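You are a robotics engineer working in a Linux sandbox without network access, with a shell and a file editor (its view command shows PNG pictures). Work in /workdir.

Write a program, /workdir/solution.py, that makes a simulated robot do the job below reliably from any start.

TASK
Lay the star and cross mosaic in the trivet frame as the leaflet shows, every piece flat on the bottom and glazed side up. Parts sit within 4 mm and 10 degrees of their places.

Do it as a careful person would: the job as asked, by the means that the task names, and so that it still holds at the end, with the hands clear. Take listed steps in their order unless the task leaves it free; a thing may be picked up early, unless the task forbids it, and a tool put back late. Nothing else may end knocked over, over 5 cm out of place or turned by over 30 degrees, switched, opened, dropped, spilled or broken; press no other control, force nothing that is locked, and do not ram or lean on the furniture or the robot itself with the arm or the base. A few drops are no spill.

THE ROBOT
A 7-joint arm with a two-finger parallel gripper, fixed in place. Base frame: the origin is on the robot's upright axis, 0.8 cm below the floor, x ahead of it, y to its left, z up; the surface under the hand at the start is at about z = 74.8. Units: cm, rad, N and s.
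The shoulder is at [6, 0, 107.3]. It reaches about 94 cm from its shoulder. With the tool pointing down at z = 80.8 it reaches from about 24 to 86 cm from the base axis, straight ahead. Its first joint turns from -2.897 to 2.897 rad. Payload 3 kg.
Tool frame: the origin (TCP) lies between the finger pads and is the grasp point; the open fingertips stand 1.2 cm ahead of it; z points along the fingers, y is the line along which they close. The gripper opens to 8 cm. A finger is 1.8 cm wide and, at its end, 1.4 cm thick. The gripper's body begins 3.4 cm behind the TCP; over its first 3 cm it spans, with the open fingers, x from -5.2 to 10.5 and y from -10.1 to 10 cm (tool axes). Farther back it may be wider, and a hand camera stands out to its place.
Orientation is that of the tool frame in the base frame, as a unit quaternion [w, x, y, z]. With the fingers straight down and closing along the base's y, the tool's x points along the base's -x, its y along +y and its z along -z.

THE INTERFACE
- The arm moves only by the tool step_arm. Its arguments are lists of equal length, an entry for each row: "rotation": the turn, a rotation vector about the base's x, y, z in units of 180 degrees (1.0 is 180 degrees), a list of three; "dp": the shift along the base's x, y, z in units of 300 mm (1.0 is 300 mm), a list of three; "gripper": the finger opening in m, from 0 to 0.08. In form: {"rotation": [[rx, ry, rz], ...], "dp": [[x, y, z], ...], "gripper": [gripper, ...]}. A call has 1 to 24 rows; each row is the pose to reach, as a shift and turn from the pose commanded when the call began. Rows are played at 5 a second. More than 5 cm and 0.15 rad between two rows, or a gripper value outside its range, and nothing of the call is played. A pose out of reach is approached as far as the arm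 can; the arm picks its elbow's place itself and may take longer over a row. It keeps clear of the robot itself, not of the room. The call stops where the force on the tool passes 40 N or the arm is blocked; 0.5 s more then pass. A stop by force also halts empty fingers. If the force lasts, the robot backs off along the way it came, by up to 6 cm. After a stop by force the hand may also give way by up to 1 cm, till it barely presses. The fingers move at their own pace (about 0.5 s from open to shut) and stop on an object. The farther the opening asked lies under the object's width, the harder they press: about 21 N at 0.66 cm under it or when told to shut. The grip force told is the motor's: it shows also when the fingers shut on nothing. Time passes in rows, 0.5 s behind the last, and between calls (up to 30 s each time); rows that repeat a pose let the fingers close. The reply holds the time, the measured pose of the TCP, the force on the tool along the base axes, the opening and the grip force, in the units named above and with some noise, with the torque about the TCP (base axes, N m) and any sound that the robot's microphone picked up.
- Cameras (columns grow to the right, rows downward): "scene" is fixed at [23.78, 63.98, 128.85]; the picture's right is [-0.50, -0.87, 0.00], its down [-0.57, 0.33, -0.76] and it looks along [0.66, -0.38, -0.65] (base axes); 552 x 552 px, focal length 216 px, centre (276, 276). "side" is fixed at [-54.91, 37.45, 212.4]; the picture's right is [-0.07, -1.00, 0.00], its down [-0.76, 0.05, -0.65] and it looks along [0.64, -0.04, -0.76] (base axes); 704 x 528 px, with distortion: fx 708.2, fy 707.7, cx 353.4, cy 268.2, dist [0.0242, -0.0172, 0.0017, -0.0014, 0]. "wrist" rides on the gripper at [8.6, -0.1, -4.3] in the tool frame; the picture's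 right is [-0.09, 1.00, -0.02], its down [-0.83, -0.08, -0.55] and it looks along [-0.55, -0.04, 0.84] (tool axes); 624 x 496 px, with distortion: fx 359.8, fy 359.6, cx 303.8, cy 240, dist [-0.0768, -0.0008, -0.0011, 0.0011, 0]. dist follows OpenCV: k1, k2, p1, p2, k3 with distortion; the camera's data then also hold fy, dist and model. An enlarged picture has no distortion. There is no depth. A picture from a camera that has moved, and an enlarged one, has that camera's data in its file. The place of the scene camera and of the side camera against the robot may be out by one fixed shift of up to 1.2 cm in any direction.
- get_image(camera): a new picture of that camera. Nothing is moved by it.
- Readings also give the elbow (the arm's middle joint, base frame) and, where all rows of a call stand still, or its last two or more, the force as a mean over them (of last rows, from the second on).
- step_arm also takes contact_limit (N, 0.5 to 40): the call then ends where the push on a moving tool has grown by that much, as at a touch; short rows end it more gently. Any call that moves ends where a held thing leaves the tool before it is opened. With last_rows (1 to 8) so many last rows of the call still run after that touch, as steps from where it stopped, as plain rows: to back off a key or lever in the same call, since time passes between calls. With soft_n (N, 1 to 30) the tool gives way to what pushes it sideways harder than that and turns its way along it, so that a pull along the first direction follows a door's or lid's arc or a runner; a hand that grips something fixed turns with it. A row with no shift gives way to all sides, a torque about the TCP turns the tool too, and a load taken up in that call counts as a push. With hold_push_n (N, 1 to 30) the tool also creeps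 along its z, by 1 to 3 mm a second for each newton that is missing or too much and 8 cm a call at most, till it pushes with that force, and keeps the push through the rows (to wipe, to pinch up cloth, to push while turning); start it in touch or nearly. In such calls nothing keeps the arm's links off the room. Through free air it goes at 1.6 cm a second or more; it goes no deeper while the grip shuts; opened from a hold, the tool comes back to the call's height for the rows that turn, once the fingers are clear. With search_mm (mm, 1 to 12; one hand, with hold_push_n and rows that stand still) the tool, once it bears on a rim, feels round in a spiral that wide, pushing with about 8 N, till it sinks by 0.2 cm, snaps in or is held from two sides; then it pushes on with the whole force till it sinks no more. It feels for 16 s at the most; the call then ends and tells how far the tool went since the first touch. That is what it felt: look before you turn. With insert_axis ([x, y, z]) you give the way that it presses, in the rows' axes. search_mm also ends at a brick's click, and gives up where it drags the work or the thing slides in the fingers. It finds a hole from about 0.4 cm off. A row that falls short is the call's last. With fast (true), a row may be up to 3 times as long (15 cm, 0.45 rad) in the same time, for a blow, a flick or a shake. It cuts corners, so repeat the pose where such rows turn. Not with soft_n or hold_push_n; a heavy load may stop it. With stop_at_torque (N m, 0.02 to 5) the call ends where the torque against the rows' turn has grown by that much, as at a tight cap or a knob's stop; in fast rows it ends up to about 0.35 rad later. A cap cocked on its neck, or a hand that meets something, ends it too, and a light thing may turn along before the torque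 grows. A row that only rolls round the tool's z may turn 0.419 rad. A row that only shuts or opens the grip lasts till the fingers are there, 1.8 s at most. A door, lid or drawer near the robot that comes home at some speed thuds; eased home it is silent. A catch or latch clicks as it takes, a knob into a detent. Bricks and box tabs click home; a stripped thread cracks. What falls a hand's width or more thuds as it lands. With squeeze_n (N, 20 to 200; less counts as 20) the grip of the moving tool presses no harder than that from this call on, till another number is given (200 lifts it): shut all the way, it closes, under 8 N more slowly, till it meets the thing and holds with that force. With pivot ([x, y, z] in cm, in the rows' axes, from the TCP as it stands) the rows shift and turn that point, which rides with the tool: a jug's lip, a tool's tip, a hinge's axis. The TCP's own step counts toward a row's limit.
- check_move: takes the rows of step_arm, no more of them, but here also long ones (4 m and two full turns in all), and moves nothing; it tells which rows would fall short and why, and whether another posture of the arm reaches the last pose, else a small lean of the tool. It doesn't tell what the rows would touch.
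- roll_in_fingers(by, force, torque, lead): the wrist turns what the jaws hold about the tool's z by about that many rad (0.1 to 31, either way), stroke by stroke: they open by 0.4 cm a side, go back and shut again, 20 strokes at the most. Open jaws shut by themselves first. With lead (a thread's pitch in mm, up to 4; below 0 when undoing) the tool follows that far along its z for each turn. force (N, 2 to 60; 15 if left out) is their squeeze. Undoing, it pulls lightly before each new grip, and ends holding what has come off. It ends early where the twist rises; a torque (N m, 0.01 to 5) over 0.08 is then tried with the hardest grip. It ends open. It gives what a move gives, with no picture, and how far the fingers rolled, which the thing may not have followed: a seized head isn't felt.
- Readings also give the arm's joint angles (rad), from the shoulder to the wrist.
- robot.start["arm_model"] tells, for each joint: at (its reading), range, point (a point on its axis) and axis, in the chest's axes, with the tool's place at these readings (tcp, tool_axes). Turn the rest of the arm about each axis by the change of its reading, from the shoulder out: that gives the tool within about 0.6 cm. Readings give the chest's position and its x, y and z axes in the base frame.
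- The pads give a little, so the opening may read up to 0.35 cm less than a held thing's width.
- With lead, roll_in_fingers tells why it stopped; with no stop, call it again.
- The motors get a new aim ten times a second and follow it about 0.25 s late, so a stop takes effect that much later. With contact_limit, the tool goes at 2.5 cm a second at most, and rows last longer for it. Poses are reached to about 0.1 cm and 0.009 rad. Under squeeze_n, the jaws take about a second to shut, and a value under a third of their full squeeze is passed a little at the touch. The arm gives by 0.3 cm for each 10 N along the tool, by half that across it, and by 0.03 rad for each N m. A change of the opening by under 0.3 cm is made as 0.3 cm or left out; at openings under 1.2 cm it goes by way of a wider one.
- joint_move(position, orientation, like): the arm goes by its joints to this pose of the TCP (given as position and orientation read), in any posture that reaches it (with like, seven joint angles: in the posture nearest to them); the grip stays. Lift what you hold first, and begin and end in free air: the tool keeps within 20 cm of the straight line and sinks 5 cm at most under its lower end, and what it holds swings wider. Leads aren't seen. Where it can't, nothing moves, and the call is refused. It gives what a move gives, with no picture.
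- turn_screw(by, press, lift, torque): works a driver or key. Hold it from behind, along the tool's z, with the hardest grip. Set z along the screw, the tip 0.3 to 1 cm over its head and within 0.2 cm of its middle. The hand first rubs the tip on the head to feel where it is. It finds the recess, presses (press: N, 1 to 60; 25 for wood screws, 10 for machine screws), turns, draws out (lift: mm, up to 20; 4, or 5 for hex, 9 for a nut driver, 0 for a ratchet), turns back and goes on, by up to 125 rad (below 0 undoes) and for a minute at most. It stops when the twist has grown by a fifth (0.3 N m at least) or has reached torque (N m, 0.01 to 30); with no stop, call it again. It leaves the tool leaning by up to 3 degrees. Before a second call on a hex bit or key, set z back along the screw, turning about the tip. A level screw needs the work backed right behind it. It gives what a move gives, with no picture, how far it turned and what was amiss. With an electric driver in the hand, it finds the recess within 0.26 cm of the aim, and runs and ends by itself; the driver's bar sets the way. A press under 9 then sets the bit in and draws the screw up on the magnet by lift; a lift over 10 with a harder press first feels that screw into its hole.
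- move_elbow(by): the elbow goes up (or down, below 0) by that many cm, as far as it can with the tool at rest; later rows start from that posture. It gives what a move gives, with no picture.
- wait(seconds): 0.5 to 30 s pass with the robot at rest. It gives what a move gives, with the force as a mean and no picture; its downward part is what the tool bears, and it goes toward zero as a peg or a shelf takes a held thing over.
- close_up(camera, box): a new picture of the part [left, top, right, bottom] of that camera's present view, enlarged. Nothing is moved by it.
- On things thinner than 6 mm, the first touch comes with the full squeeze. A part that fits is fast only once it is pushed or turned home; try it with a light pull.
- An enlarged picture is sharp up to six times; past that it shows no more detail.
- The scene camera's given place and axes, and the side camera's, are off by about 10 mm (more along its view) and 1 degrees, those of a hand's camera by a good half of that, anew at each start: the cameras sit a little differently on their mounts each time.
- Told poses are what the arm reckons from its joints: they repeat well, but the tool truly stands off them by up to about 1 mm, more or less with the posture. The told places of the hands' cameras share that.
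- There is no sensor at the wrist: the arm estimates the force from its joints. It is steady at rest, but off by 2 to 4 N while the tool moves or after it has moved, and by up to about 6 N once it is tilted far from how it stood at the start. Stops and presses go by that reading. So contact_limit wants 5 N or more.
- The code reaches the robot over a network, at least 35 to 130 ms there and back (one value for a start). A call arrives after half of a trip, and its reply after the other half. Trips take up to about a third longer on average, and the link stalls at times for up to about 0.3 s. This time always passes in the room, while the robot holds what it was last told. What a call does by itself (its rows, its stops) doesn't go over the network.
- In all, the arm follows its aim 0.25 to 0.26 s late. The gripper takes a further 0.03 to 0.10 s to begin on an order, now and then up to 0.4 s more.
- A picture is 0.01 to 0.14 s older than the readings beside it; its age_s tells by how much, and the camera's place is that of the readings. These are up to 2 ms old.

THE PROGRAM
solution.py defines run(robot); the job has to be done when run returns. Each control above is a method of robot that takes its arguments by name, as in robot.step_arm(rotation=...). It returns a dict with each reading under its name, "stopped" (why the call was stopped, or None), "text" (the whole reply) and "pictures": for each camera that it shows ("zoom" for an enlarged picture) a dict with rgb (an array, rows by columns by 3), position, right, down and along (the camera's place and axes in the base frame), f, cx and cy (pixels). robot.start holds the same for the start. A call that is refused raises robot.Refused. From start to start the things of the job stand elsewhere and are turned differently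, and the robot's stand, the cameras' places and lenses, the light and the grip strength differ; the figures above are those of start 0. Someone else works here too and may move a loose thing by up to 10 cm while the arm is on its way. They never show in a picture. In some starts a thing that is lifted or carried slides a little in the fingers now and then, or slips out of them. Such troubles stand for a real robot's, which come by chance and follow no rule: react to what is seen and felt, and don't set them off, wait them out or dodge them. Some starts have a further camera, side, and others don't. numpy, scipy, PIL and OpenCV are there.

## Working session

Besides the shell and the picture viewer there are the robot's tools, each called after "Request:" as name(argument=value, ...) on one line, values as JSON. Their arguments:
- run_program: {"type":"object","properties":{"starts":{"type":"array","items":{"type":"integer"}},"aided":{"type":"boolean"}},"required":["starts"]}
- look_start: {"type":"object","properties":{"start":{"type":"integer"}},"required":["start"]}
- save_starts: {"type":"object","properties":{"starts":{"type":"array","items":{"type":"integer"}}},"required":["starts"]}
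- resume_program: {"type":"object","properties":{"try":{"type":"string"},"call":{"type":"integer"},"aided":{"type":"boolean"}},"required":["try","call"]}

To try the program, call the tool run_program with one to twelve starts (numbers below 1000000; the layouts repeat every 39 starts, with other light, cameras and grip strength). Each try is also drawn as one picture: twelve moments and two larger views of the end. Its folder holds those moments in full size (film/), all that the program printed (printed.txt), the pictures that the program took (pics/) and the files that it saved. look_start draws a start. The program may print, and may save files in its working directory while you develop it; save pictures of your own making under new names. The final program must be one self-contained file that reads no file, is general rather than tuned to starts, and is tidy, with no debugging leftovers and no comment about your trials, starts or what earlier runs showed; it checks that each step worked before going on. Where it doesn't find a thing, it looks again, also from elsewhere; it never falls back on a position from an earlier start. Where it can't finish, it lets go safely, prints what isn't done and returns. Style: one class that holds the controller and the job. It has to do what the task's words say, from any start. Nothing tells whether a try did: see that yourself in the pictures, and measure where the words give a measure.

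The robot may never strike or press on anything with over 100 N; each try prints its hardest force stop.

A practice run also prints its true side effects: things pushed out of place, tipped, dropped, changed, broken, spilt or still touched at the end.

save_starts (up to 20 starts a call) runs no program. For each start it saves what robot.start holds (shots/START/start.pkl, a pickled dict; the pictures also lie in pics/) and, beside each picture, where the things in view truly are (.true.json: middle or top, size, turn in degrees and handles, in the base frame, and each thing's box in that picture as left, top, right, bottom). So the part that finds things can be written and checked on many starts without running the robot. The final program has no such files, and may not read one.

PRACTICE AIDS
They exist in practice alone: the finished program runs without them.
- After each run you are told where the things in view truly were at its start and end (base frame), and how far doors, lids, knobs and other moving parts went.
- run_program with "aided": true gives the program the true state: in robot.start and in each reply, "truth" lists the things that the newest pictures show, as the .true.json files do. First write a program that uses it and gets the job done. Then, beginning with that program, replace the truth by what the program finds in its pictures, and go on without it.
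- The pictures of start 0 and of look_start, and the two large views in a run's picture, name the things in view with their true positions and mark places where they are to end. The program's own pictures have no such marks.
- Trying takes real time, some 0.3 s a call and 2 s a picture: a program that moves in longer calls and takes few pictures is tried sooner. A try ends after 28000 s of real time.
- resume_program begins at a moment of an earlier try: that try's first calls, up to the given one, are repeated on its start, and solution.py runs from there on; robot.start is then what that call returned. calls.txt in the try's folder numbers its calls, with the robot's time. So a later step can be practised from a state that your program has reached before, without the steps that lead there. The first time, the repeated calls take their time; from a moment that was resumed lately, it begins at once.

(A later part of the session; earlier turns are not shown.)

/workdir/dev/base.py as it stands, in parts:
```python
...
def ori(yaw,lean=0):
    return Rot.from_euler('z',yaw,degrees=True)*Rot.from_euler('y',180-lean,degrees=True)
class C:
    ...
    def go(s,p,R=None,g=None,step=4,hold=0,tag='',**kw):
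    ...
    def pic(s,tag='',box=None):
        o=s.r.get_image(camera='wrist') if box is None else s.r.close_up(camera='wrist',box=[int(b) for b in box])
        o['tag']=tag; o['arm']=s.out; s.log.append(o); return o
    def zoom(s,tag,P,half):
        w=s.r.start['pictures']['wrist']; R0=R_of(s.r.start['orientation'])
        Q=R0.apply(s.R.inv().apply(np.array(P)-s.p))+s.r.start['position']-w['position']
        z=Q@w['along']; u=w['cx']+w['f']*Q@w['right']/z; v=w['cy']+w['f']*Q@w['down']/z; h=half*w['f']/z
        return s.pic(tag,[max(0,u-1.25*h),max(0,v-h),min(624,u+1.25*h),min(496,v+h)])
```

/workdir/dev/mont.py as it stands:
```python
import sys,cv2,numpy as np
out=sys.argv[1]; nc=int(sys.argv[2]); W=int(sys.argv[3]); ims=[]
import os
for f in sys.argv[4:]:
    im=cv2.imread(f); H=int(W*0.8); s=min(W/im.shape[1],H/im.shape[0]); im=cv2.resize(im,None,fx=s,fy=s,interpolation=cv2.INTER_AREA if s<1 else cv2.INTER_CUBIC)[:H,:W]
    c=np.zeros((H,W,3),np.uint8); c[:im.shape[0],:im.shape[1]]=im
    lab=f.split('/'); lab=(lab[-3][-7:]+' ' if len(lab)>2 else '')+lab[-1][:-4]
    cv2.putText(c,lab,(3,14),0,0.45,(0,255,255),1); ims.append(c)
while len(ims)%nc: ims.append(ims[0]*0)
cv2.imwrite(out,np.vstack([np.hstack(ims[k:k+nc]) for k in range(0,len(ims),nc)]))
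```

```bash
cd /workdir; D=$(ls -d runs/* | tail -1); echo $D; cut -c1-150 $D/printed.txt | head -105
```

```text
runs/005_start0
 t 2.5 [60.37 26.7  84.  ] [60.36, 26.74, 83.97] rot err [ 0.001  0.004 -0.001] F [-1.0, -0.4, 0.5] gap 8.01 0.0 None {}
 arrive ([-0.1, 0.4, -0.3], [1.0, 4.0, -1.0])
 wait ([0.0, 0.2, -0.1], [1.0, 4.0, -1.0])
 wait ([-0.1, 0.2, -0.1], [1.0, 4.0, -1.0])
 wait ([-0.1, 0.2, -0.2], [1.0, 4.0, -1.0])
 corr ([0.0, 0.2, -0.2], [1.0, 4.0, -1.0]) cmd [ 0.1 -0.2  0.2]
 corr ([-0.1, 0.2, -0.1], [1.0, 4.0, -1.0]) cmd [ 0.1 -0.4  0.4]
 corr ([0.0, 0.2, -0.1], [1.0, 4.0, -1.0]) cmd [ 0.2 -0.7  0.5]
 corr ([0.0, -0.5, 0.4], [1.0, 4.0, -1.0]) cmd [ 0.2 -0.9  0.6]
 down ([0.2, -0.3, 0.3], [1.0, 4.0, -1.0]) [-0.6, 0.1, 0.9]
 down ([0.0, -0.3, 0.6], [1.0, 4.0, -1.0]) [-0.6, -0.6, 1.1]
 down ([0.0, -0.4, 1.0], [1.0, 4.0, -1.0]) [-0.6, -0.5, 1.2]
 down ([0.0, -0.3, 0.7], [1.0, 4.0, -1.0]) [0.1, -0.2, 1.3]
 down+corr ([0.2, -0.4, -0.2], [1.0, 4.0, -1.0]) cmd [ 0.2 -0.6 -0.1]
 down+corr ([0.1, -0.3, 0.4], [1.0, 4.0, -1.0]) cmd [-0.  -0.2  0.1]
 down+corr ([-0.1, 0.1, -0.1], [-1.0, 3.0, -1.0]) cmd [-0.1  0.1 -0.3]
 down+corr ([0.0, 0.0, 0.2], [1.0, 4.0, -1.0]) cmd [-0.  -0.1 -0.2]
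 t 23.0 [62.13 33.13 84.  ] [62.13, 33.14, 84.04] rot err [-0.     0.003 -0.003] F [0.6, 0.5, 0.1] gap 8.01 0.2 None {}
 arrive ([-0.0, 0.1, 0.4], [-0.0, 3.0, -3.0])
 wait ([-0.0, 0.1, 0.5], [-0.0, 3.0, -3.0])
 wait ([-0.0, 0.1, 0.5], [-0.0, 3.0, -3.0])
 wait ([-0.0, 0.1, 0.5], [-0.0, 3.0, -3.0])
 corr ([-0.0, 0.1, -0.8], [-0.0, 3.0, -3.0]) cmd [ 0.  -0.1 -0.5]
 corr ([-0.0, 0.1, 0.5], [-0.0, 3.0, -3.0]) cmd [ 0.1 -0.2  0.3]
 corr ([-0.0, 0.1, -0.4], [-0.0, 3.0, -3.0]) cmd [ 0.1 -0.4 -0.2]
 corr ([-0.0, 0.2, 0.7], [-0.0, 3.0, -3.0]) cmd [ 0.1 -0.5  0.2]
 down ([0.3, 0.1, 0.6], [-0.0, 3.0, -3.0]) [0.2, 0.1, 2.3]
 down ([0.1, 0.1, 0.4], [-0.0, 3.0, -3.0]) [-0.6, 0.2, 2.6]
 down ([-0.0, -0.3, 0.5], [-0.0, 3.0, -3.0]) [0.0, -0.1, 2.9]
 down ([0.2, -0.1, 0.5], [-0.0, 3.0, -3.0]) [-0.3, -0.5, 2.5]
 down+corr ([0.1, -0.1, 0.0], [-0.0, 3.0, -3.0]) cmd [-0.1 -0.4 -0.3]
 down+corr ([0.1, -0.1, -0.4], [-0.0, 3.0, -3.0]) cmd [-0.1 -0.3 -0.3]
 down+corr ([-0.5, -0.2, -0.0], [-0.0, 3.0, -3.0]) cmd [-0.2 -0.3  0.1]
 down+corr ([0.3, 0.8, 0.3], [-0.0, 3.0, -3.0]) cmd [ 0.3 -0.1  0.1]
 t 43.5 [59.44 33.35 84.  ] [59.42, 33.45, 84.04] rot err [ 0.001  0.002 -0.004] F [-0.2, -0.7, 0.1] gap 8.01 0.1 None {}
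 arrive ([-0.2, 1.0, 0.4], [1.0, 2.0, -4.0])
 corr ([0.3, -0.6, -0.4], [1.0, 2.0, -2.0]) cmd [ 0.2 -1.  -0.4]
 corr ([-0.7, -0.0, 0.4], [1.0, 2.0, -2.0]) cmd [-0.2 -0.4  0. ]
 corr ([0.8, 0.5, -0.8], [1.0, 2.0, -2.0]) cmd [ 0.5 -0.4 -0.4]
 corr ([-0.9, -0.1, 0.3], [1.0, 2.0, -2.0]) cmd [-0.4 -0.9  0.4]
 down ([-0.6, -0.0, 1.1], [1.0, 2.0, -2.0]) [-0.7, -0.3, 0.0]
 down ([-0.4, 0.2, 0.7], [1.0, 2.0, -2.0]) [-0.7, -0.5, 1.3]
 down ([-0.5, 0.1, 0.0], [1.0, 2.0, -2.0]) [-0.2, -0.8, 0.7]
 down ([-0.8, 0.1, 0.0], [1.0, 2.0, -2.0]) [-0.9, -1.6, 1.5]
 down+corr ([0.6, -0.3, 0.9], [1.0, 2.0, -2.0]) cmd [ 0.4 -1.   0.4]
 down+corr ([-0.5, 0.1, -0.3], [1.0, 2.0, -2.0]) cmd [-0.2 -0.7 -0.5]
 down+corr ([0.6, -0.5, 0.1], [1.0, 2.0, -2.0]) cmd [ 0.2 -0.7 -0.2]
 down+corr ([-0.5, 0.2, -0.1], [1.0, 2.0, -2.0]) cmd [-0.4 -0.2 -0.3]
 t 56.7 [62.57 24.34 84.  ] [62.55, 24.33, 83.98] rot err [ 0.004 -0.002 -0.002] F [-0.9, 1.0, -0.5] gap 8.01 0.1 None {}
 arrive ([-0.2, -0.1, -0.2], [4.0, -2.0, -2.0])
 corr ([-0.2, 0.2, 0.0], [2.0, -4.0, -4.0]) cmd [0.2 0.1 0.2]
 corr ([0.3, -0.1, -0.1], [2.0, -2.0, -4.0]) cmd [ 0.5 -0.2  0.2]
 corr ([0.2, 0.2, 0.1], [2.0, -4.0, -4.0]) cmd [ 0.2 -0.1  0.3]
 corr ([0.2, 0.2, 0.1], [2.0, -4.0, -4.0]) cmd [ 0.1 -0.4  0.2]
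 down ([0.3, 0.3, 0.3], [2.0, -4.0, -4.0]) [-1.7, 0.1, 0.6]
 down ([0.2, 0.2, -0.1], [2.0, -4.0, -4.0]) [-1.6, -0.1, 2.0]
 down ([0.2, 0.1, 0.5], [2.0, -4.0, -4.0]) [-1.7, -0.3, 2.3]
 down ([0.3, -0.2, 0.7], [2.0, -4.0, -4.0]) [-1.3, -0.3, 1.7]
 down+corr ([-0.5, 0.0, -0.4], [2.0, -4.0, -4.0]) cmd [-0.2 -0.2 -0.5]
 down+corr ([-0.0, 0.7, -0.4], [2.0, -4.0, -4.0]) cmd [ 0.3 -0.2 -0.1]
 down+corr ([-0.2, -0.5, 0.7], [2.0, -4.0, -4.0]) cmd [ 0.4 -1.   0.3]
 down+corr ([0.4, 0.6, -0.0], [2.0, -4.0, -4.0]) cmd [ 0.6 -0.5 -0.4]
 t 70.2 [62.63 29.41 84.  ] [62.62, 29.49, 84.06] rot err [-0.001 -0.003  0.003] F [-0.2, 0.6, 0.6] gap 8.01 0.1 None {}
 arrive ([-0.1, 0.8, 0.6], [-1.0, -3.0, 3.0])
 corr ([-0.7, -0.0, -0.6], [1.0, -2.0, 3.0]) cmd [ 0.1 -0.8 -0.6]
 corr ([0.8, 0.4, -0.5], [1.0, -2.0, 3.0]) cmd [ 0.8 -0.7  0. ]
 corr ([0.4, -0.5, 0.5], [1.0, -2.0, 3.0]) cmd [ 0.1 -1.1  0.5]
 corr ([-0.9, -0.0, 0.6], [1.0, -2.0, 3.0]) cmd [-0.3 -0.5  0. ]
 down ([-0.6, -0.0, 0.4], [1.0, -2.0, 3.0]) [1.3, 0.6, 0.7]
 down ([-0.5, 0.1, -0.1], [-1.0, -3.0, 3.0]) [0.6, 0.9, 1.5]
 down ([-0.3, 0.1, 0.1], [1.0, -2.0, 3.0]) [0.7, 0.3, 1.6]
 down ([-0.3, -0.1, 0.0], [1.0, -2.0, 3.0]) [0.3, 0.2, 1.5]
 down+corr ([-0.6, -0.0, 0.1], [1.0, -2.0, 3.0]) cmd [-0.  -0.4  0. ]
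 down+corr ([0.7, -0.0, 0.0], [1.0, -2.0, 3.0]) cmd [ 0.6 -0.3 -0.1]
 down+corr ([-0.1, 0.6, 0.2], [1.0, -2.0, 3.0]) cmd [-0.1 -0.3 -0.1]
 down+corr ([-0.3, 0.1, -0.5], [1.0, -2.0, 3.0]) cmd [ 0.  -0.8 -0.3]
 t 83.8 [54.28 25.24 84.  ] [54.23, 25.24, 83.97] rot err [-0.004  0.002  0.   ] F [-0.4, 0.9, 0.3] gap 8.01 0.0 None {}
 arrive ([-0.5, -0.0, -0.3], [-4.0, 2.0, 0.0])
 corr ([-0.5, 0.3, -0.2], [-4.0, 2.0, 0.0]) cmd [0.5 0.  0.3]
 corr ([0.3, 0.2, 0.2], [-4.0, 2.0, 0.0]) cmd [ 1.1 -0.2  0.5]
 corr ([0.4, 0.2, 0.4], [-4.0, 2.0, 0.0]) cmd [ 0.8 -0.4  0.3]
 corr ([-0.1, -0.5, -0.6], [-4.0, 2.0, 0.0]) cmd [ 0.4 -0.6 -0.1]
 down ([-0.3, -0.6, 0.0], [-4.0, 2.0, 0.0]) [-0.1, -0.9, 1.0]
 down ([-0.1, -0.7, 0.1], [-4.0, 2.0, 0.0]) [-0.4, -1.0, 1.5]
 down ([-0.2, -0.9, 0.0], [-4.0, 2.0, 0.0]) [-0.2, -1.5, 2.1]
 down ([0.1, -0.7, -0.1], [-4.0, 2.0, 0.0]) [-0.1, -0.7, 2.0]
 down+corr ([0.4, 0.3, -0.4], [-4.0, 2.0, 0.0]) cmd [0.4 0.1 0. ]
 down+corr ([-0.6, 1.0, 0.0], [-4.0, 2.0, 0.0]) cmd [-0.  -0.1  0.4]
 down+corr ([-0.3, -0.7, 0.6], [-4.0, 2.0, 0.0]) cmd [ 0.6 -1.1  0.4]
 down+corr ([0.3, -0.1, 0.3], [-4.0, 2.0, 0.0]) cmd [ 1.  -0.4 -0.2]
 t 97.5 [57. 14. 79.] [56.95, 13.93, 79.02] rot err [0.002 0.    0.001] F [-0.7, 0.5, 1.0] gap 0.0 15.3 None {}
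 t 98.2 [57. 14. 79.] [56.96, 13.95, 79.04] rot err [-0.     0.     0.001] F [-0.6, 0.3, 1.0] gap 0.0 16.0 None {}
 t 99.0 [57.  14.  76.5] [56.97, 14.01, 76.53] rot err [-0.     0.     0.003] F [-0.7, -0.7, 0.5] gap 0.0 15.5 None {}
touch t 102.3 [57.  14.  75.5] [56.91, 13.97, 76.07] rot err [-0.     0.     0.003] F [-0.6, -0.6, 1.1] gap 0.0 15.9 stopped in row 14: the force on t
 t 103.0 [57. 14. 79.] [57.01, 14.0, 79.01] rot err [-0.     0.     0.001] F [0.4, 0.1, -0.6] gap 0.0 15.7 None {}
 t 103.8 [57. 14. 79.] [57.03, 14.02, 78.99] rot err [-0.     0.     0.003] F [0.4, 0.0, -0.4] gap 0.0 16.0 None {}
 t 104.5 [57.  14.  76.5] [57.08, 14.06, 76.54] rot err [-0.     0.     0.003] F [-0.5, 0.5, 0.6] gap 0.0 15.7 None {}
touch t 106.7 [57.  14.  75.5] [57.06, 14.06, 76.08] rot err [-0.     0.     0.003] F [-0.6, 1.2, 2.0] gap 0.0 15.8 stopped in row 8: the force on the
 t 107.4 [57. 14. 79.] [56.88, 13.96, 78.95] rot err [-0.     0.     0.001] F [1.0, 0.6, -0.3] gap 0.0 15.4 None {}
 t 108.8 [59.17 29.32 79.  ] [59.15, 29.37, 79.01] rot err [-0.002  0.002  0.001] F [-0.5, 0.1, 0.9] gap 0.0 16.0 None {}
 t 109.5 [59.17 29.32 77.3 ] [59.17, 29.34, 77.34] rot err [-0.     0.     0.003] F [-0.2, 0.2, 1.1] gap 0.0 15.2 None {}
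touch t 112.9 [59.17 29.32 76.3 ] [59.12, 29.31, 76.85] rot err [-0.     0.     0.003] F [-0.4, -0.5, 0.1] gap 0.0 16.2 stopped in row 14: the force o
 t 113.7 [59.17 29.32 79.  ] [59.18, 29.24, 78.96] rot err [-0.     0.     0.001] F [-1.1, 1.0, -0.3] gap 0.0 16.3 None {}
 t 115.0 [57. 14. 79.] [57.03, 14.01, 78.97] rot err [ 0.004 -0.001  0.003] F [0.4, -0.4, -0.1] gap 4.0 0.0 None {}
 t 115.8 [57.  14.  76.3] [56.98, 13.98, 76.33] rot err [-0.     0.     0.001] F [0.4, -0.1, 1.0] gap 4.0 0.0 None {}
```

```bash
cd /workdir && cat dev/base.py > solution.py; cat >> solution.py <<'E'
def rz(a): a=np.radians(a); return np.array([[np.cos(a),-np.sin(a)],[np.sin(a),np.cos(a)]])
def run(robot):
    c=C(robot); s=0.975; Z=76.07
    F=np.array([57.5,26.3])+3.5*s*np.array([np.cos(np.radians(61)),np.sin(np.radians(61))]); FY=-29
    c.go([50,15,95],ori(0),0.02,hold=3)
    c.pic('f',[230,360,480,496]); c.pic('f',[250,400,350,496]); c.pic('f',[380,390,480,496])
    def wrap(y,az): return (y-az+110)%360-110+az
    def job(name,cen,yaw,bb,gp,ga,width,depth,slot,syaw,drop):
        O=np.array(cen)-rz(yaw)@(np.array(bb)*s); P=O+rz(yaw)@(np.array(gp)*s)
        y=wrap(yaw+ga,30); 
        def mv(P,z,y):
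            y0=mv.y
            n=int(abs(y-y0)//120)+1; p0=c.p.copy()
            for k in range(n): c.go(p0+(np.array([*P,z])-p0)*(k+1)/n,ori(y0+(y-y0)*(k+1)/n))
            mv.y=y; job.y=y
        mv.y=job.y
        c.g=min(0.08,(width+1.2)/100); mv(P,Z+5,y)
        zg=Z+1.17-depth
        c.go([*P,zg],step=1,hold=1,tag=name); c.pic(name+' open')
        c.go(c.p,g=0.0,hold=3,tag='close'); c.pic(name+' shut')
        c.go([*P,Z+5],step=1,hold=1,tag='lift'); c.pic(name+' lifted')
        Q=F+rz(FY)@(np.array(slot)*s)+rz(FY+syaw)@(np.array(gp)*s)
        mv(Q,Z+5,wrap(FY+syaw+ga,30))
        c.go([*Q,zg+0.78+1.5],hold=1); c.pic(name+' hover')
        o=c.go([*Q,zg+0.78+drop],step=0.2,hold=1,tag='down'); c.pic(name+' down')
        c.go(c.p,g=(o['finger_gap']+0.7)/100,hold=2,tag='open')
        o=c.go([*Q,Z+6],step=1,hold=1); o=c.pic(name+' after')
        T=F+rz(FY)@(np.array(slot)*s)+rz(FY+syaw)@(np.array(bb)*s)
        t=min([t for t in o['truth'] if 'piece' in t['name']],key=lambda t:np.linalg.norm(t['centre'][:2]-T)); print('==',name,T.round(2),FY+syaw,t)
    job.y=0
    job('corner',[65.6,1.9],-161,[1.53,1.53],[1.89,0.47],180,0.72,0.5,[-6.4,-6.4],0,0.2)
    job('corner2',[35.5,34.4],-23,[1.53,1.53],[1.89,0.47],0,0.72,0.5,[6.4,-6.4],90,0.2)
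    job('edge',[46.8,18.9],-106,[0,1.58],[0,1.89],90,1.63,0.8,[0,-6.4],0,0.03)
    job('edge2',[67.1,11.6],-110,[0,1.58],[0,1.58],180,2.9,0.5,[6.4,0],90,0.2)
    job('star',[43.3,48.3],153,[0,0],[0,0],-112.5,5.4,0.5,[3.2,-3.2],180,0.6)
    job('star2',[27.9,42.4],152,[0,0],[0,0],-90,6.0,0.5,[-3.2,3.2],180,0.2)
    job('cross',[73.5,18.3],-155,[0,0],[0,0],135,4.1,0.5,[0,0],-90,0.6)
    pickle.dump(c.log,open('log.pkl','wb'))
E
```

```text
(no output)
```

Request:
run_program(starts=[0], aided=true)

```text
start 0: the program ran to its end; ended at 130 s after 113 calls; force stops 0; side effects: none; picture: runs/006_start0/film.png
truly, at the start (base frame, cm): trivet frame middle [57.5, 26.3, 75.6], turned -29.0 degrees; corner piece middle [35.5, 34.4, 75.4], turned -23.0 degrees; edge piece middle [46.5, 63.6, 75.4], turned 100.0 degrees; star piece middle [27.9, 42.4, 75.4], turned 152.0 degrees; corner piece middle [71.1, 42.0, 75.4], turned 16.0 degrees; edge piece middle [67.1, 11.6, 75.4], turned -110.0 degrees; star piece middle [40.8, 31.4, 75.4], turned -47.0 degrees; corner piece middle [65.6, 1.9, 75.4], turned -161.0 degrees; edge piece middle [73.1, 7.6, 75.4], turned -27.0 degrees; star piece middle [56.5, 45.8, 75.4], turned -3.0 degrees; corner piece middle [75.2, -7.2, 75.4], turned -164.0 degrees; edge piece middle [46.8, 18.9, 75.4], turned -106.0 degrees; star piece middle [43.3, 48.3, 75.4], turned 153.0 degrees; cross piece middle [73.5, 18.3, 75.4], turned -155.0 degrees
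truly, at the end (base frame, cm): trivet frame middle [57.5, 26.3, 75.6], turned -29.0 degrees; corner piece middle [61.1, 22.9, 76.2], turned 62.0 degrees; edge piece middle [46.5, 63.6, 75.4], turned 100.0 degrees; star piece middle [58.0, 33.6, 76.2], turned 151.0 degrees; corner piece middle [71.1, 42.0, 75.4], turned 16.0 degrees; edge piece middle [63.3, 27.1, 76.2], turned 61.0 degrees; star piece middle [40.8, 31.4, 75.4], turned -47.0 degrees; corner piece middle [52.8, 27.5, 76.2], turned -30.0 degrees; edge piece middle [73.1, 7.6, 75.4], turned -27.0 degrees; star piece middle [56.5, 45.8, 75.4], turned -3.0 degrees; edge piece middle [56.9, 25.2, 76.2], turned -29.0 degrees; star piece middle [60.4, 25.0, 76.2], turned 151.0 degrees; cross piece middle [59.2, 29.3, 76.2], turned -119.0 degrees; leaflet middle [81.1, 52.5, 88.4], turned -41.0 degrees
rr [ 0.002 -0.003 -0.003] F [0.4, -1.0, -0.5] gap 7.22 0.1 None {}
star2 t 102.7 [27.9  42.4  76.74] [27.92, 42.37, 76.72] rot err [ 0.004  0.    -0.003] F [-1.1, -0.8, 0.4] gap 7.22 0.1 None {}
close t 104.3 [27.9  42.4  76.74] [27.92, 42.37, 76.72] rot err [ 0.004  0.    -0.003] F [-1.2, -0.8, 0.4] gap 5.85 20.5 None {}
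lift t 106.2 [27.9  42.4  81.07] [27.92, 42.42, 81.06] rot err [-0.002  0.003 -0.003] F [-0.7, 0.5, -0.3] gap 5.85 21.0 None {}
 t 108.4 [57.94 33.53 81.07] [57.98, 33.55, 81.08] rot err [0.004 0.    0.   ] F [0.2, 0.9, 0.5] gap 5.85 20.8 None {}
 t 109.3 [57.94 33.53 79.02] [57.94, 33.53, 78.99] rot err [ 0.004 -0.002  0.   ] F [1.0, -0.2, 1.6] gap 5.85 20.8 None {}
down t 111.5 [57.94 33.53 77.72] [57.96, 33.57, 77.71] rot err [ 0.004 -0.002  0.   ] F [0.4, 0.2, 0.8] gap 5.85 20.9 None {}
open t 113.0 [57.94 33.53 77.72] [57.96, 33.57, 77.7] rot err [ 0.004 -0.002  0.   ] F [0.3, 0.2, 1.3] gap 6.55 0.0 None {}
 t 114.7 [57.94 33.53 82.07] [57.95, 33.53, 82.04] rot err [ 0.004 -0.002  0.   ] F [-0.6, 0.6, 0.0] gap 6.55 0.0 None {}
== star2 [57.94 33.53] 151 {'name': 'star piece', 'centre': [58.0, 33.6, 76.2], 'size': [6.0, 6.0, 1.2], 'yaw': 151.0, 'tilt': 0, 'foot_top_z': [75.6, 76.8]}
 t 117.5 [73.5  18.3  81.07] [73.48, 18.3, 81.07] rot err [0.003 0.006 0.001] F [0.0, 0.9, 0.4] gap 5.24 0.1 None {}
cross t 119.3 [73.5  18.3  76.74] [73.5, 18.3, 76.72] rot err [0.001 0.004 0.003] F [-1.1, -0.4, 0.6] gap 5.24 0.0 None {}
close t 120.9 [73.5  18.3  76.74] [73.49, 18.3, 76.72] rot err [0.    0.002 0.003] F [-1.2, -0.4, 0.7] gap 3.95 20.7 None {}
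lift t 122.7 [73.5  18.3  81.07] [73.49, 18.38, 81.07] rot err [0.003 0.004 0.003] F [-0.5, 0.8, 0.0] gap 3.95 21.4 None {}
 t 124.5 [59.15 29.28 81.07] [59.12, 29.26, 81.08] rot err [ 0.    -0.002 -0.   ] F [-0.1, -0.8, -0.3] gap 3.95 21.4 None {}
 t 125.4 [59.15 29.28 79.02] [59.16, 29.32, 78.97] rot err [ 0.    -0.002 -0.002] F [-1.0, -0.7, 1.5] gap 3.95 20.7 None {}
down t 127.2 [59.15 29.28 78.12] [59.17, 29.31, 78.12] rot err [ 0.    -0.002 -0.002] F [-1.5, -0.1, 1.6] gap 3.95 21.4 None {}
open t 128.7 [59.15 29.28 78.12] [59.17, 29.31, 78.12] rot err [ 0.    -0.002 -0.002] F [-1.5, 0.0, 1.8] gap 4.65 0.1 None {}
 t 130.2 [59.15 29.28 82.07] [59.12, 29.26, 82.07] rot err [ 0.    -0.002 -0.002] F [-1.9, -0.3, 0.7] gap 4.65 0.1 None {}
== cross [59.15 29.28] -119 {'name': 'cross piece', 'centre': [59.2, 29.3, 76.2], 'size': [6.0, 6.0, 1.2], 'yaw': -119.0, 'tilt': 0, 'foot_top_z': [75.6, 76.8]}
```

```bash
cd /workdir; D=$(ls -d runs/* | tail -1); echo $D; grep -E '^(==|close|lift|down|open)' $D/printed.txt | cut -c1-210; python3 dev/mont.py dev/b.png 3 624 $D/pics/*zoom.png;  python3 dev/mont.py dev/a.png 6 330 $(ls $D/pics/*wrist.png | tail -n +2)
```

```text
runs/006_start0
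close t 8.6 [64.93  2.76 76.74] [64.92, 2.82, 76.82] rot err [ 0.001 -0.004  0.   ] F [-2.6, 0.1, 2.5] gap 0.62 21.0 None {}
lift t 10.4 [64.93  2.76 81.07] [64.88, 2.8, 81.06] rot err [ 0.    -0.002  0.   ] F [0.2, 1.1, -0.6] gap 0.62 21.3 None {}
down t 18.3 [52.51 26.36 77.72] [52.52, 26.38, 77.73] rot err [ 0.001 -0.002 -0.003] F [-1.3, -0.6, 0.8] gap 0.62 20.5 None {}
open t 19.8 [52.51 26.36 77.72] [52.52, 26.38, 77.73] rot err [ 0.001 -0.002 -0.003] F [-1.2, -0.6, 0.8] gap 1.32 0.1 None {}
== corner [52.7  27.43] -29 {'name': 'corner piece', 'centre': [52.8, 27.5, 76.2], 'size': [2.8, 2.8, 1.2], 'yaw': -30.0, 'tilt': 0, 'foot_top_z': [75.6, 76.8]}
close t 30.9 [35.42 33.31 76.74] [35.42, 33.35, 76.75] rot err [0.    0.002 0.003] F [-0.7, 0.6, 1.6] gap 0.62 21.1 None {}
lift t 32.7 [35.42 33.31 81.07] [35.4, 33.36, 81.08] rot err [0.    0.002 0.003] F [-2.1, 0.5, 1.0] gap 0.62 21.4 None {}
down t 38.9 [62.08 22.64 77.72] [62.11, 22.6, 77.71] rot err [-0.003 -0.002 -0.006] F [0.1, -0.8, 1.5] gap 0.62 20.9 None {}
open t 40.3 [62.08 22.64 77.72] [62.11, 22.6, 77.71] rot err [-0.003 -0.002  0.003] F [0.5, -1.2, 1.1] gap 1.32 0.1 None {}
== corner2 [61.01 22.83] 61 {'name': 'corner piece', 'centre': [61.1, 22.9, 76.2], 'size': [2.8, 2.8, 1.2], 'yaw': 62.0, 'tilt': 0, 'foot_top_z': [75.6, 76.8]}
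close t 48.2 [47.09 18.82 76.44] [47.11, 18.84, 76.44] rot err [ 0.001 -0.004  0.   ] F [-0.1, -0.7, 0.4] gap 1.57 20.9 None {}
lift t 50.0 [47.09 18.82 81.07] [47.08, 18.84, 81.03] rot err [ 0.002 -0.002  0.   ] F [-0.4, -0.5, -1.4] gap 1.57 21.1 None {}
down t 56.6 [57.02 25.44 77.25] [57.07, 25.47, 77.24] rot err [ 0.001 -0.002 -0.004] F [-0.1, -0.7, 0.7] gap 1.57 21.5 None {}
open t 57.8 [57.02 25.44 77.25] [57.07, 25.47, 77.24] rot err [ 0.001 -0.002 -0.004] F [-0.2, -0.7, 0.9] gap 2.27 0.0 None {}
== edge [56.88 25.17] -29 {'name': 'edge piece', 'centre': [56.9, 25.2, 76.2], 'size': [5.8, 2.9, 1.2], 'yaw': -29.0, 'tilt': 0, 'foot_top_z': [75.6, 76.8]}
close t 64.5 [67.1  11.6  76.74] [67.15, 11.66, 76.75] rot err [-0.001  0.002 -0.002] F [0.3, 0.9, 1.6] gap 2.8 21.2 None {}
lift t 66.3 [67.1  11.6  81.07] [67.12, 11.61, 81.1] rot err [-0.001  0.002 -0.002] F [0.4, -0.6, 0.6] gap 2.8 21.2 None {}
down t 75.5 [63.26 27.01 77.72] [63.24, 27.08, 77.75] rot err [-0.001  0.002 -0.003] F [1.3, -1.1, 1.4] gap 2.8 21.2 None {}
open t 76.7 [63.26 27.01 77.72] [63.33, 27.02, 77.75] rot err [-0.     0.004 -0.003] F [1.2, -0.7, 0.9] gap 3.5 0.0 None {}
== edge2 [63.26 27.01] 61 {'name': 'edge piece', 'centre': [63.3, 27.1, 76.2], 'size': [5.8, 2.9, 1.2], 'yaw': 61.0, 'tilt': 0, 'foot_top_z': [75.6, 76.8]}
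close t 88.8 [43.3  48.3  76.74] [43.27, 48.29, 76.73] rot err [-0.001  0.002  0.002] F [-1.2, -0.3, 1.0] gap 5.21 21.0 None {}
lift t 90.6 [43.3  48.3  81.07] [43.28, 48.3, 81.1] rot err [-0.001  0.002  0.002] F [0.2, -0.2, 0.9] gap 5.21 21.2 None {}
down t 95.6 [60.37 25.04 78.12] [60.36, 25.06, 78.11] rot err [ 0.001 -0.002  0.001] F [0.7, -0.3, 1.5] gap 5.21 21.2 None {}
open t 96.8 [60.37 25.04 78.12] [60.36, 25.06, 78.12] rot err [ 0.001 -0.002  0.001] F [0.7, -0.1, 1.9] gap 5.91 0.1 None {}
== star [60.37 25.04] 151 {'name': 'star piece', 'centre': [60.4, 25.0, 76.2], 'size': [6.0, 6.0, 1.2], 'yaw': 151.0, 'tilt': 0, 'foot_top_z': [75.6, 76.8]}
close t 104.3 [27.9  42.4  76.74] [27.92, 42.37, 76.72] rot err [ 0.004  0.    -0.003] F [-1.2, -0.8, 0.4] gap 5.85 20.5 None {}
lift t 106.2 [27.9  42.4  81.07] [27.92, 42.42, 81.06] rot err [-0.002  0.003 -0.003] F [-0.7, 0.5, -0.3] gap 5.85 21.0 None {}
down t 111.5 [57.94 33.53 77.72] [57.96, 33.57, 77.71] rot err [ 0.004 -0.002  0.   ] F [0.4, 0.2, 0.8] gap 5.85 20.9 None {}
open t 113.0 [57.94 33.53 77.72] [57.96, 33.57, 77.7] rot err [ 0.004 -0.002  0.   ] F [0.3, 0.2, 1.3] gap 6.55 0.0 None {}
== star2 [57.94 33.53] 151 {'name': 'star piece', 'centre': [58.0, 33.6, 76.2], 'size': [6.0, 6.0, 1.2], 'yaw': 151.0, 'tilt': 0, 'foot_top_z': [75.6, 76.8]}
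close t 120.9 [73.5  18.3  76.74] [73.49, 18.3, 76.72] rot err [0.    0.002 0.003] F [-1.2, -0.4, 0.7] gap 3.95 20.7 None {}
lift t 122.7 [73.5  18.3  81.07] [73.49, 18.38, 81.07] rot err [0.003 0.004 0.003] F [-0.5, 0.8, 0.0] gap 3.95 21.4 None {}
down t 127.2 [59.15 29.28 78.12] [59.17, 29.31, 78.12] rot err [ 0.    -0.002 -0.002] F [-1.5, -0.1, 1.6] gap 3.95 21.4 None {}
open t 128.7 [59.15 29.28 78.12] [59.17, 29.31, 78.12] rot err [ 0.    -0.002 -0.002] F [-1.5, 0.0, 1.8] gap 4.65 0.1 None {}
== cross [59.15 29.28] -119 {'name': 'cross piece', 'centre': [59.2, 29.3, 76.2], 'size': [6.0, 6.0, 1.2], 'yaw': -119.0, 'tilt': 0, 'foot_top_z': [75.6, 76.8]}
```

View /workdir/dev/a.png

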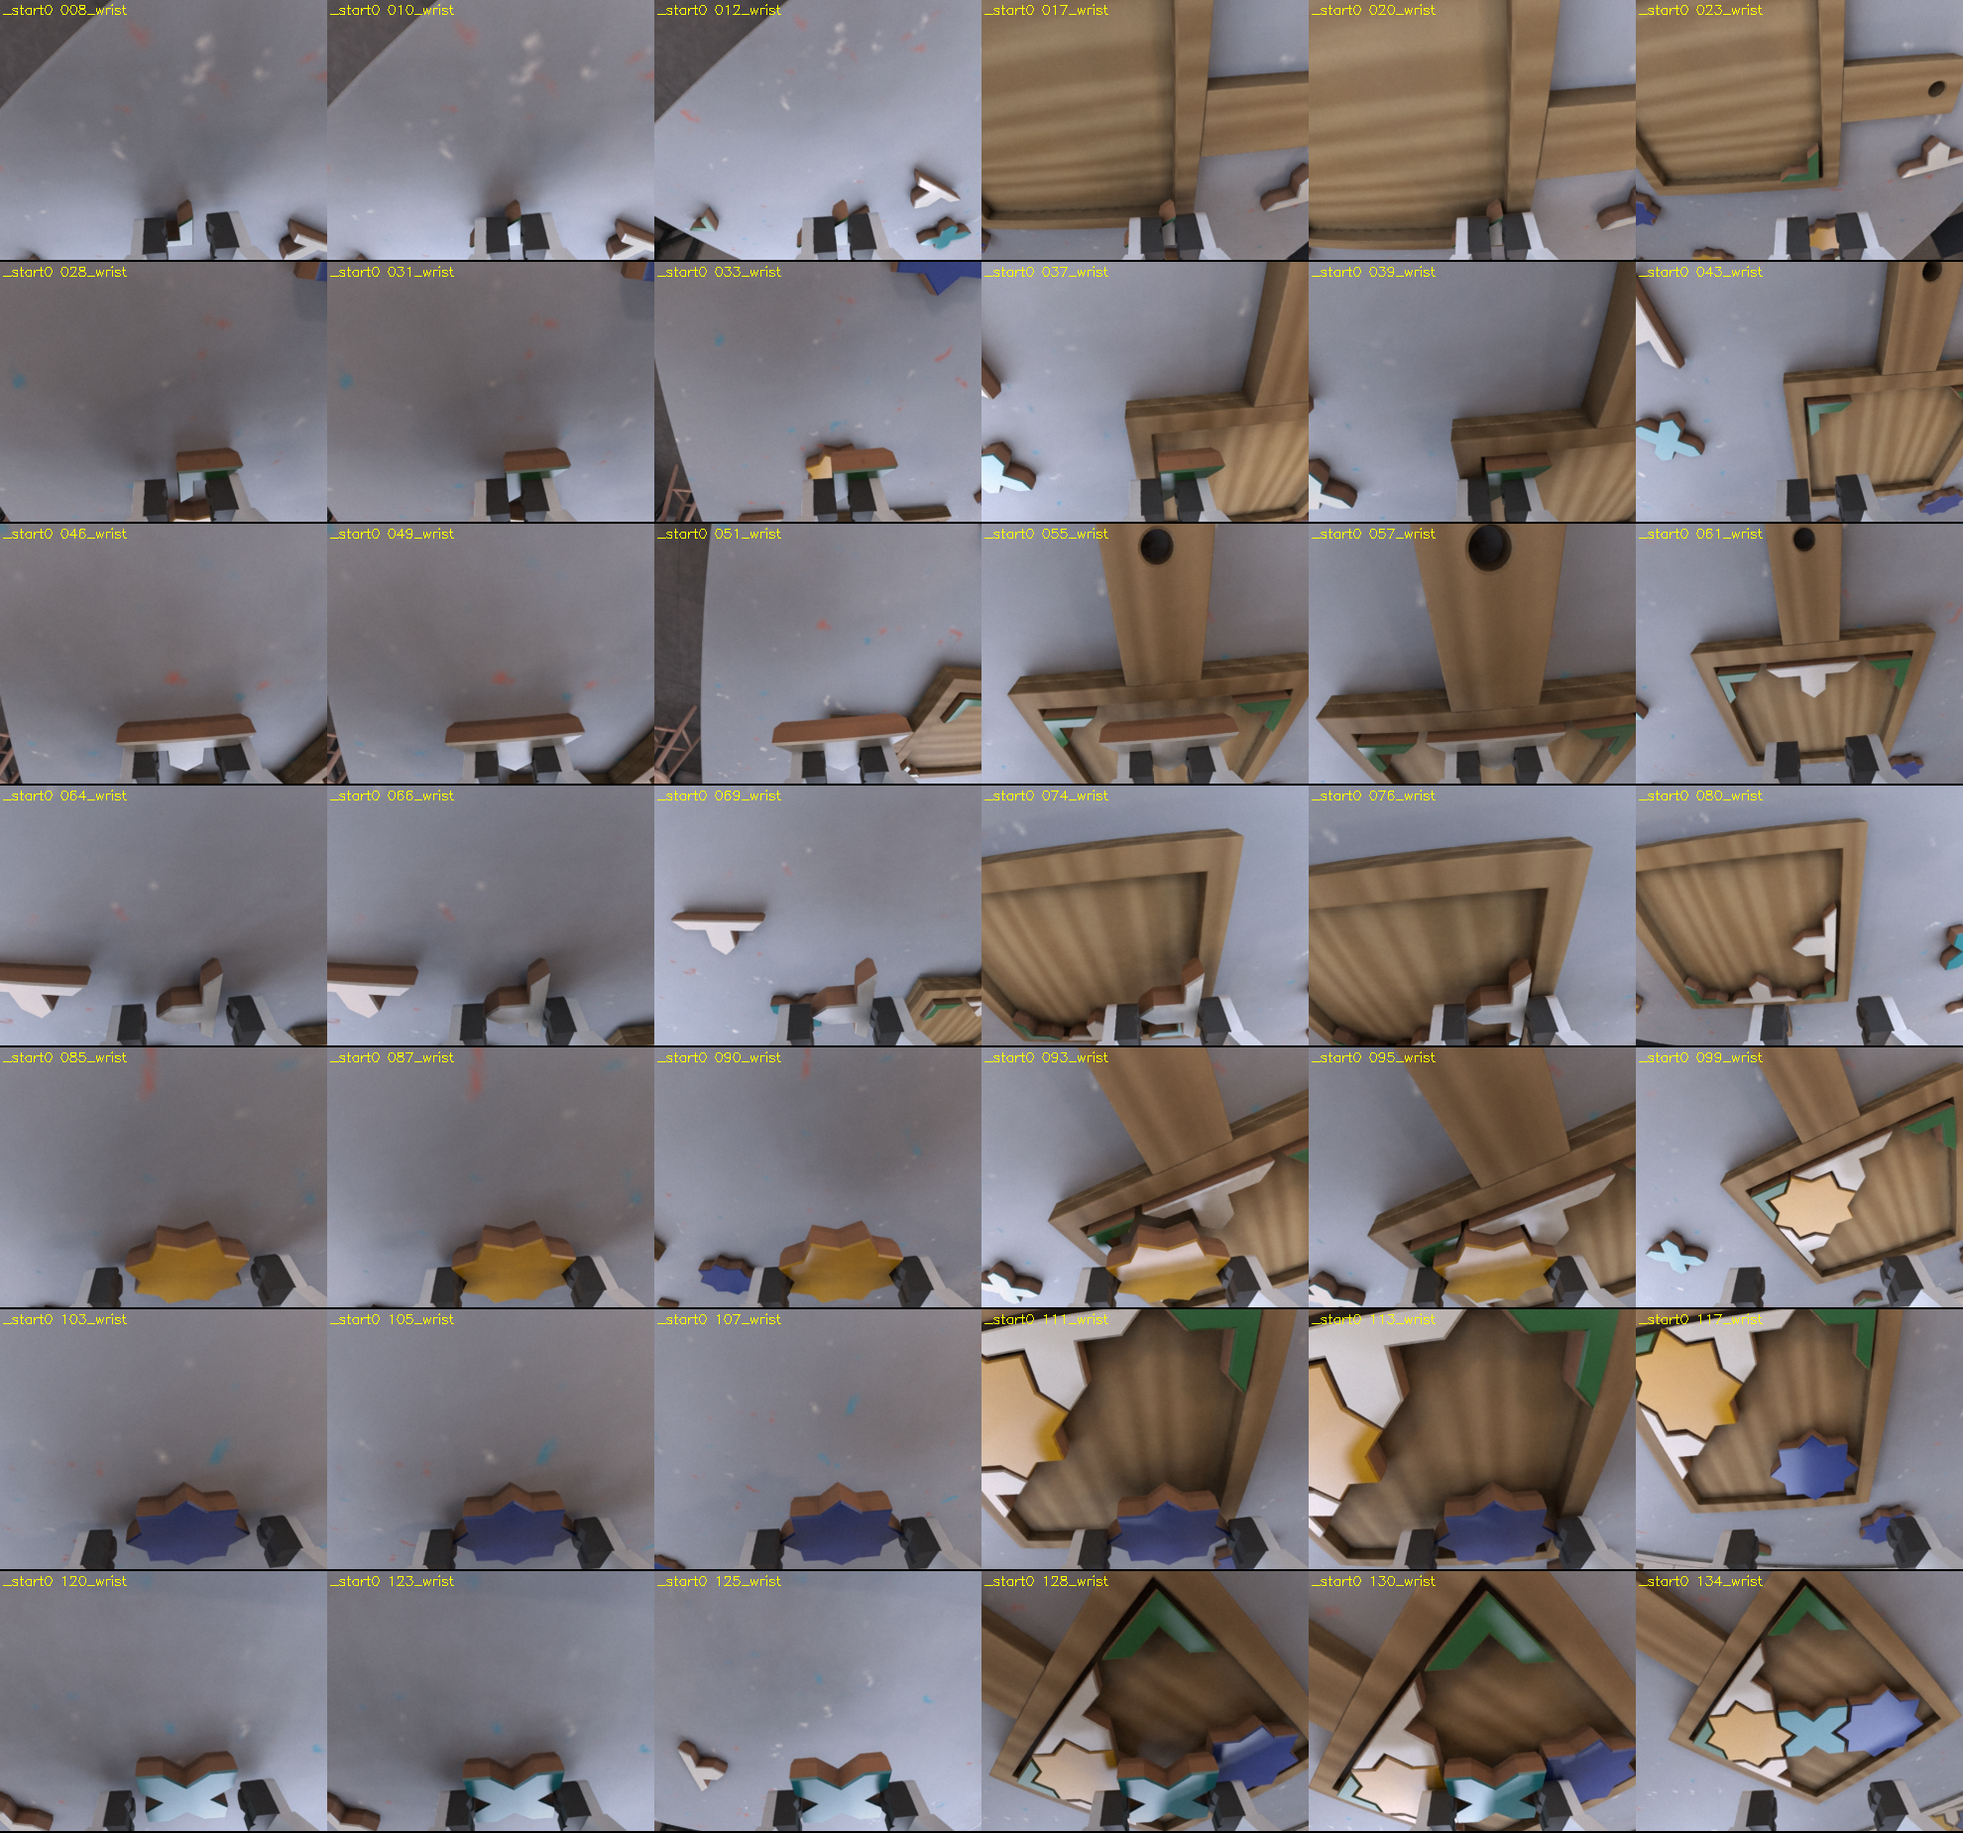

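View /workdir/dev/b.png

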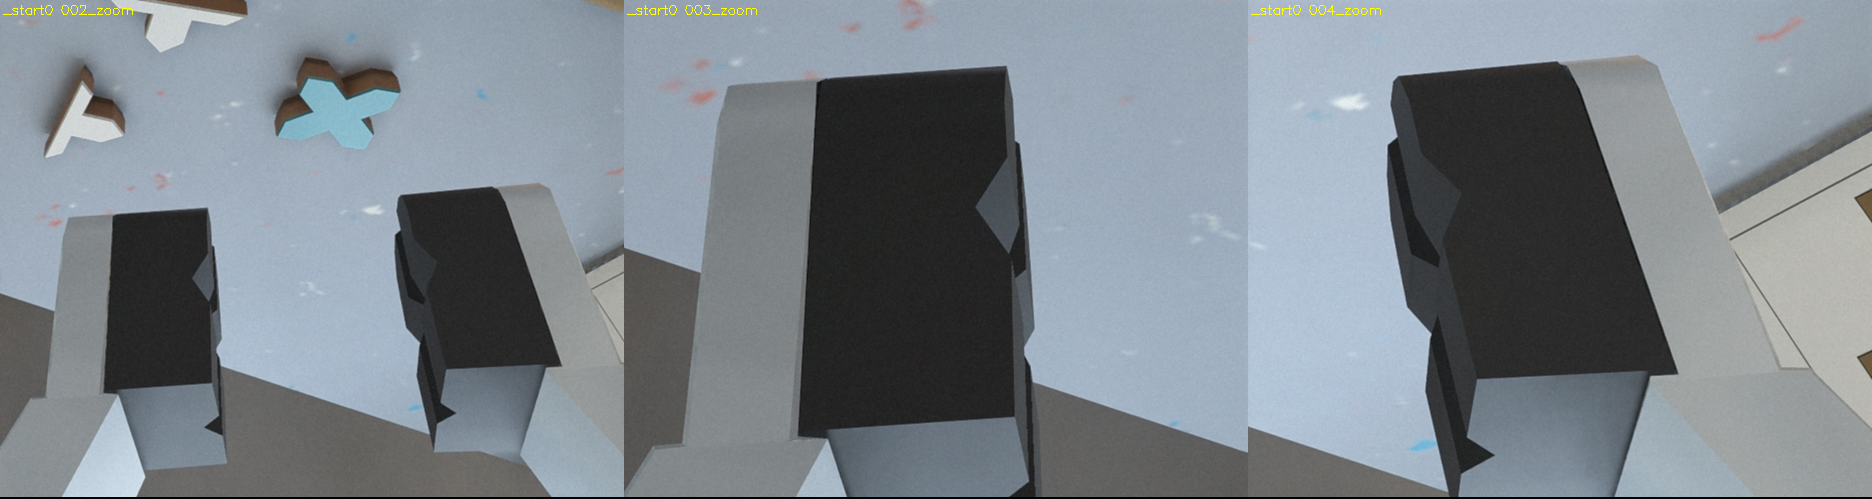

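```bash
cd /workdir; df -h . | tail -1; free -g | head -2; python3 -c "
import cv2,numpy as np
P='runs/004_start0/pics/'
def cr(f,x,y,w=160,h=128): 
    im=cv2.imread(f)[y:y+h,x:x+w]; return cv2.resize(np.clip(im*1.3,0,255).astype('uint8'),None,fx=4,fy=4,interpolation=cv2.INTER_CUBIC)
Q='runs/006_start0/pics/'
a=[cr(P+'023_zoom.png',245,280),cr(P+'023_zoom.png',340,175),cr(P+'020_zoom.png',320,280),cr(Q+'033_wrist.png',320,335),cr(Q+'051_wrist.png',210,345),cr(Q+'037_wrist.png',320,335)]
cv2.imwrite('dev/a.png',np.vstack([np.hstack(a[:3]),np.hstack(a[3:])]))"; cat runs/004_start0/pics/023_zoom.json
cat dev/base.py > solution.py; cat >> solution.py <<'E'
def run(robot):
    c=C(robot)
    def pol(r,a,z): return [6+r*np.cos(np.radians(a)),r*np.sin(np.radians(a)),z]
    c.go([*c.p[:2],110])
    T=[t for t in robot.start['truth'] if t['name']=='trivet frame'][0]
    s=T['size'][1]/22.4; y=np.radians(T['yaw']+90)
    F=np.array(T['centre'])+3.5*s*np.array([np.cos(y),np.sin(y),0])
    fa=np.degrees(np.arctan2(F[1],F[0]-6))
    for a in [48,16,-16,-48]:
        c.go(pol(60,fa+a,109),ori(fa+a,-20),hold=1); c.pic('outer')
    for a in [-32,0,32,64]:
        c.go(pol(48,fa+a,108),ori(fa+a,-33),hold=1); c.pic('inner')
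    c.go(pol(52,fa+10,110),ori(fa+10,25),hold=1); c.pic('leaflet')
    def look(P,yaw,lean,d,tag,half):
        R=ori(yaw,lean); cam=np.array([8.8,0,-4.4]); al=np.array([-0.55,0,0.84])
        c.go(np.array(P)-R.apply(cam+d*al),R,hold=1); o=c.pic(tag)
        if half: c.zoom(tag+'zoom',P,half)
    for y,l,d in [(-80,0,27),(0,0,22),(80,0,27),(170,-30,24)]:
        look(F,fa+y,l,d,'calib',10 if y==170 else 0)
    pickle.dump((robot.start,c.log),open('log.pkl','wb'))
E
```

```text
/dev/vda        252G  1.7G   80G   3% /
               total        used        free      shared  buff/cache   available
Mem:               3           0           3           0           0           3
{"position": [55.3, -1.98, 92.13], "right": [-0.2585, 0.9659, 0.0145], "down": [0.8092, 0.2083, 0.5493], "along": [0.5275, 0.1539, -0.8355], "f": 1374.5, "cx": 249.3, "cy": 253.7, "age_s": 0.1}
```

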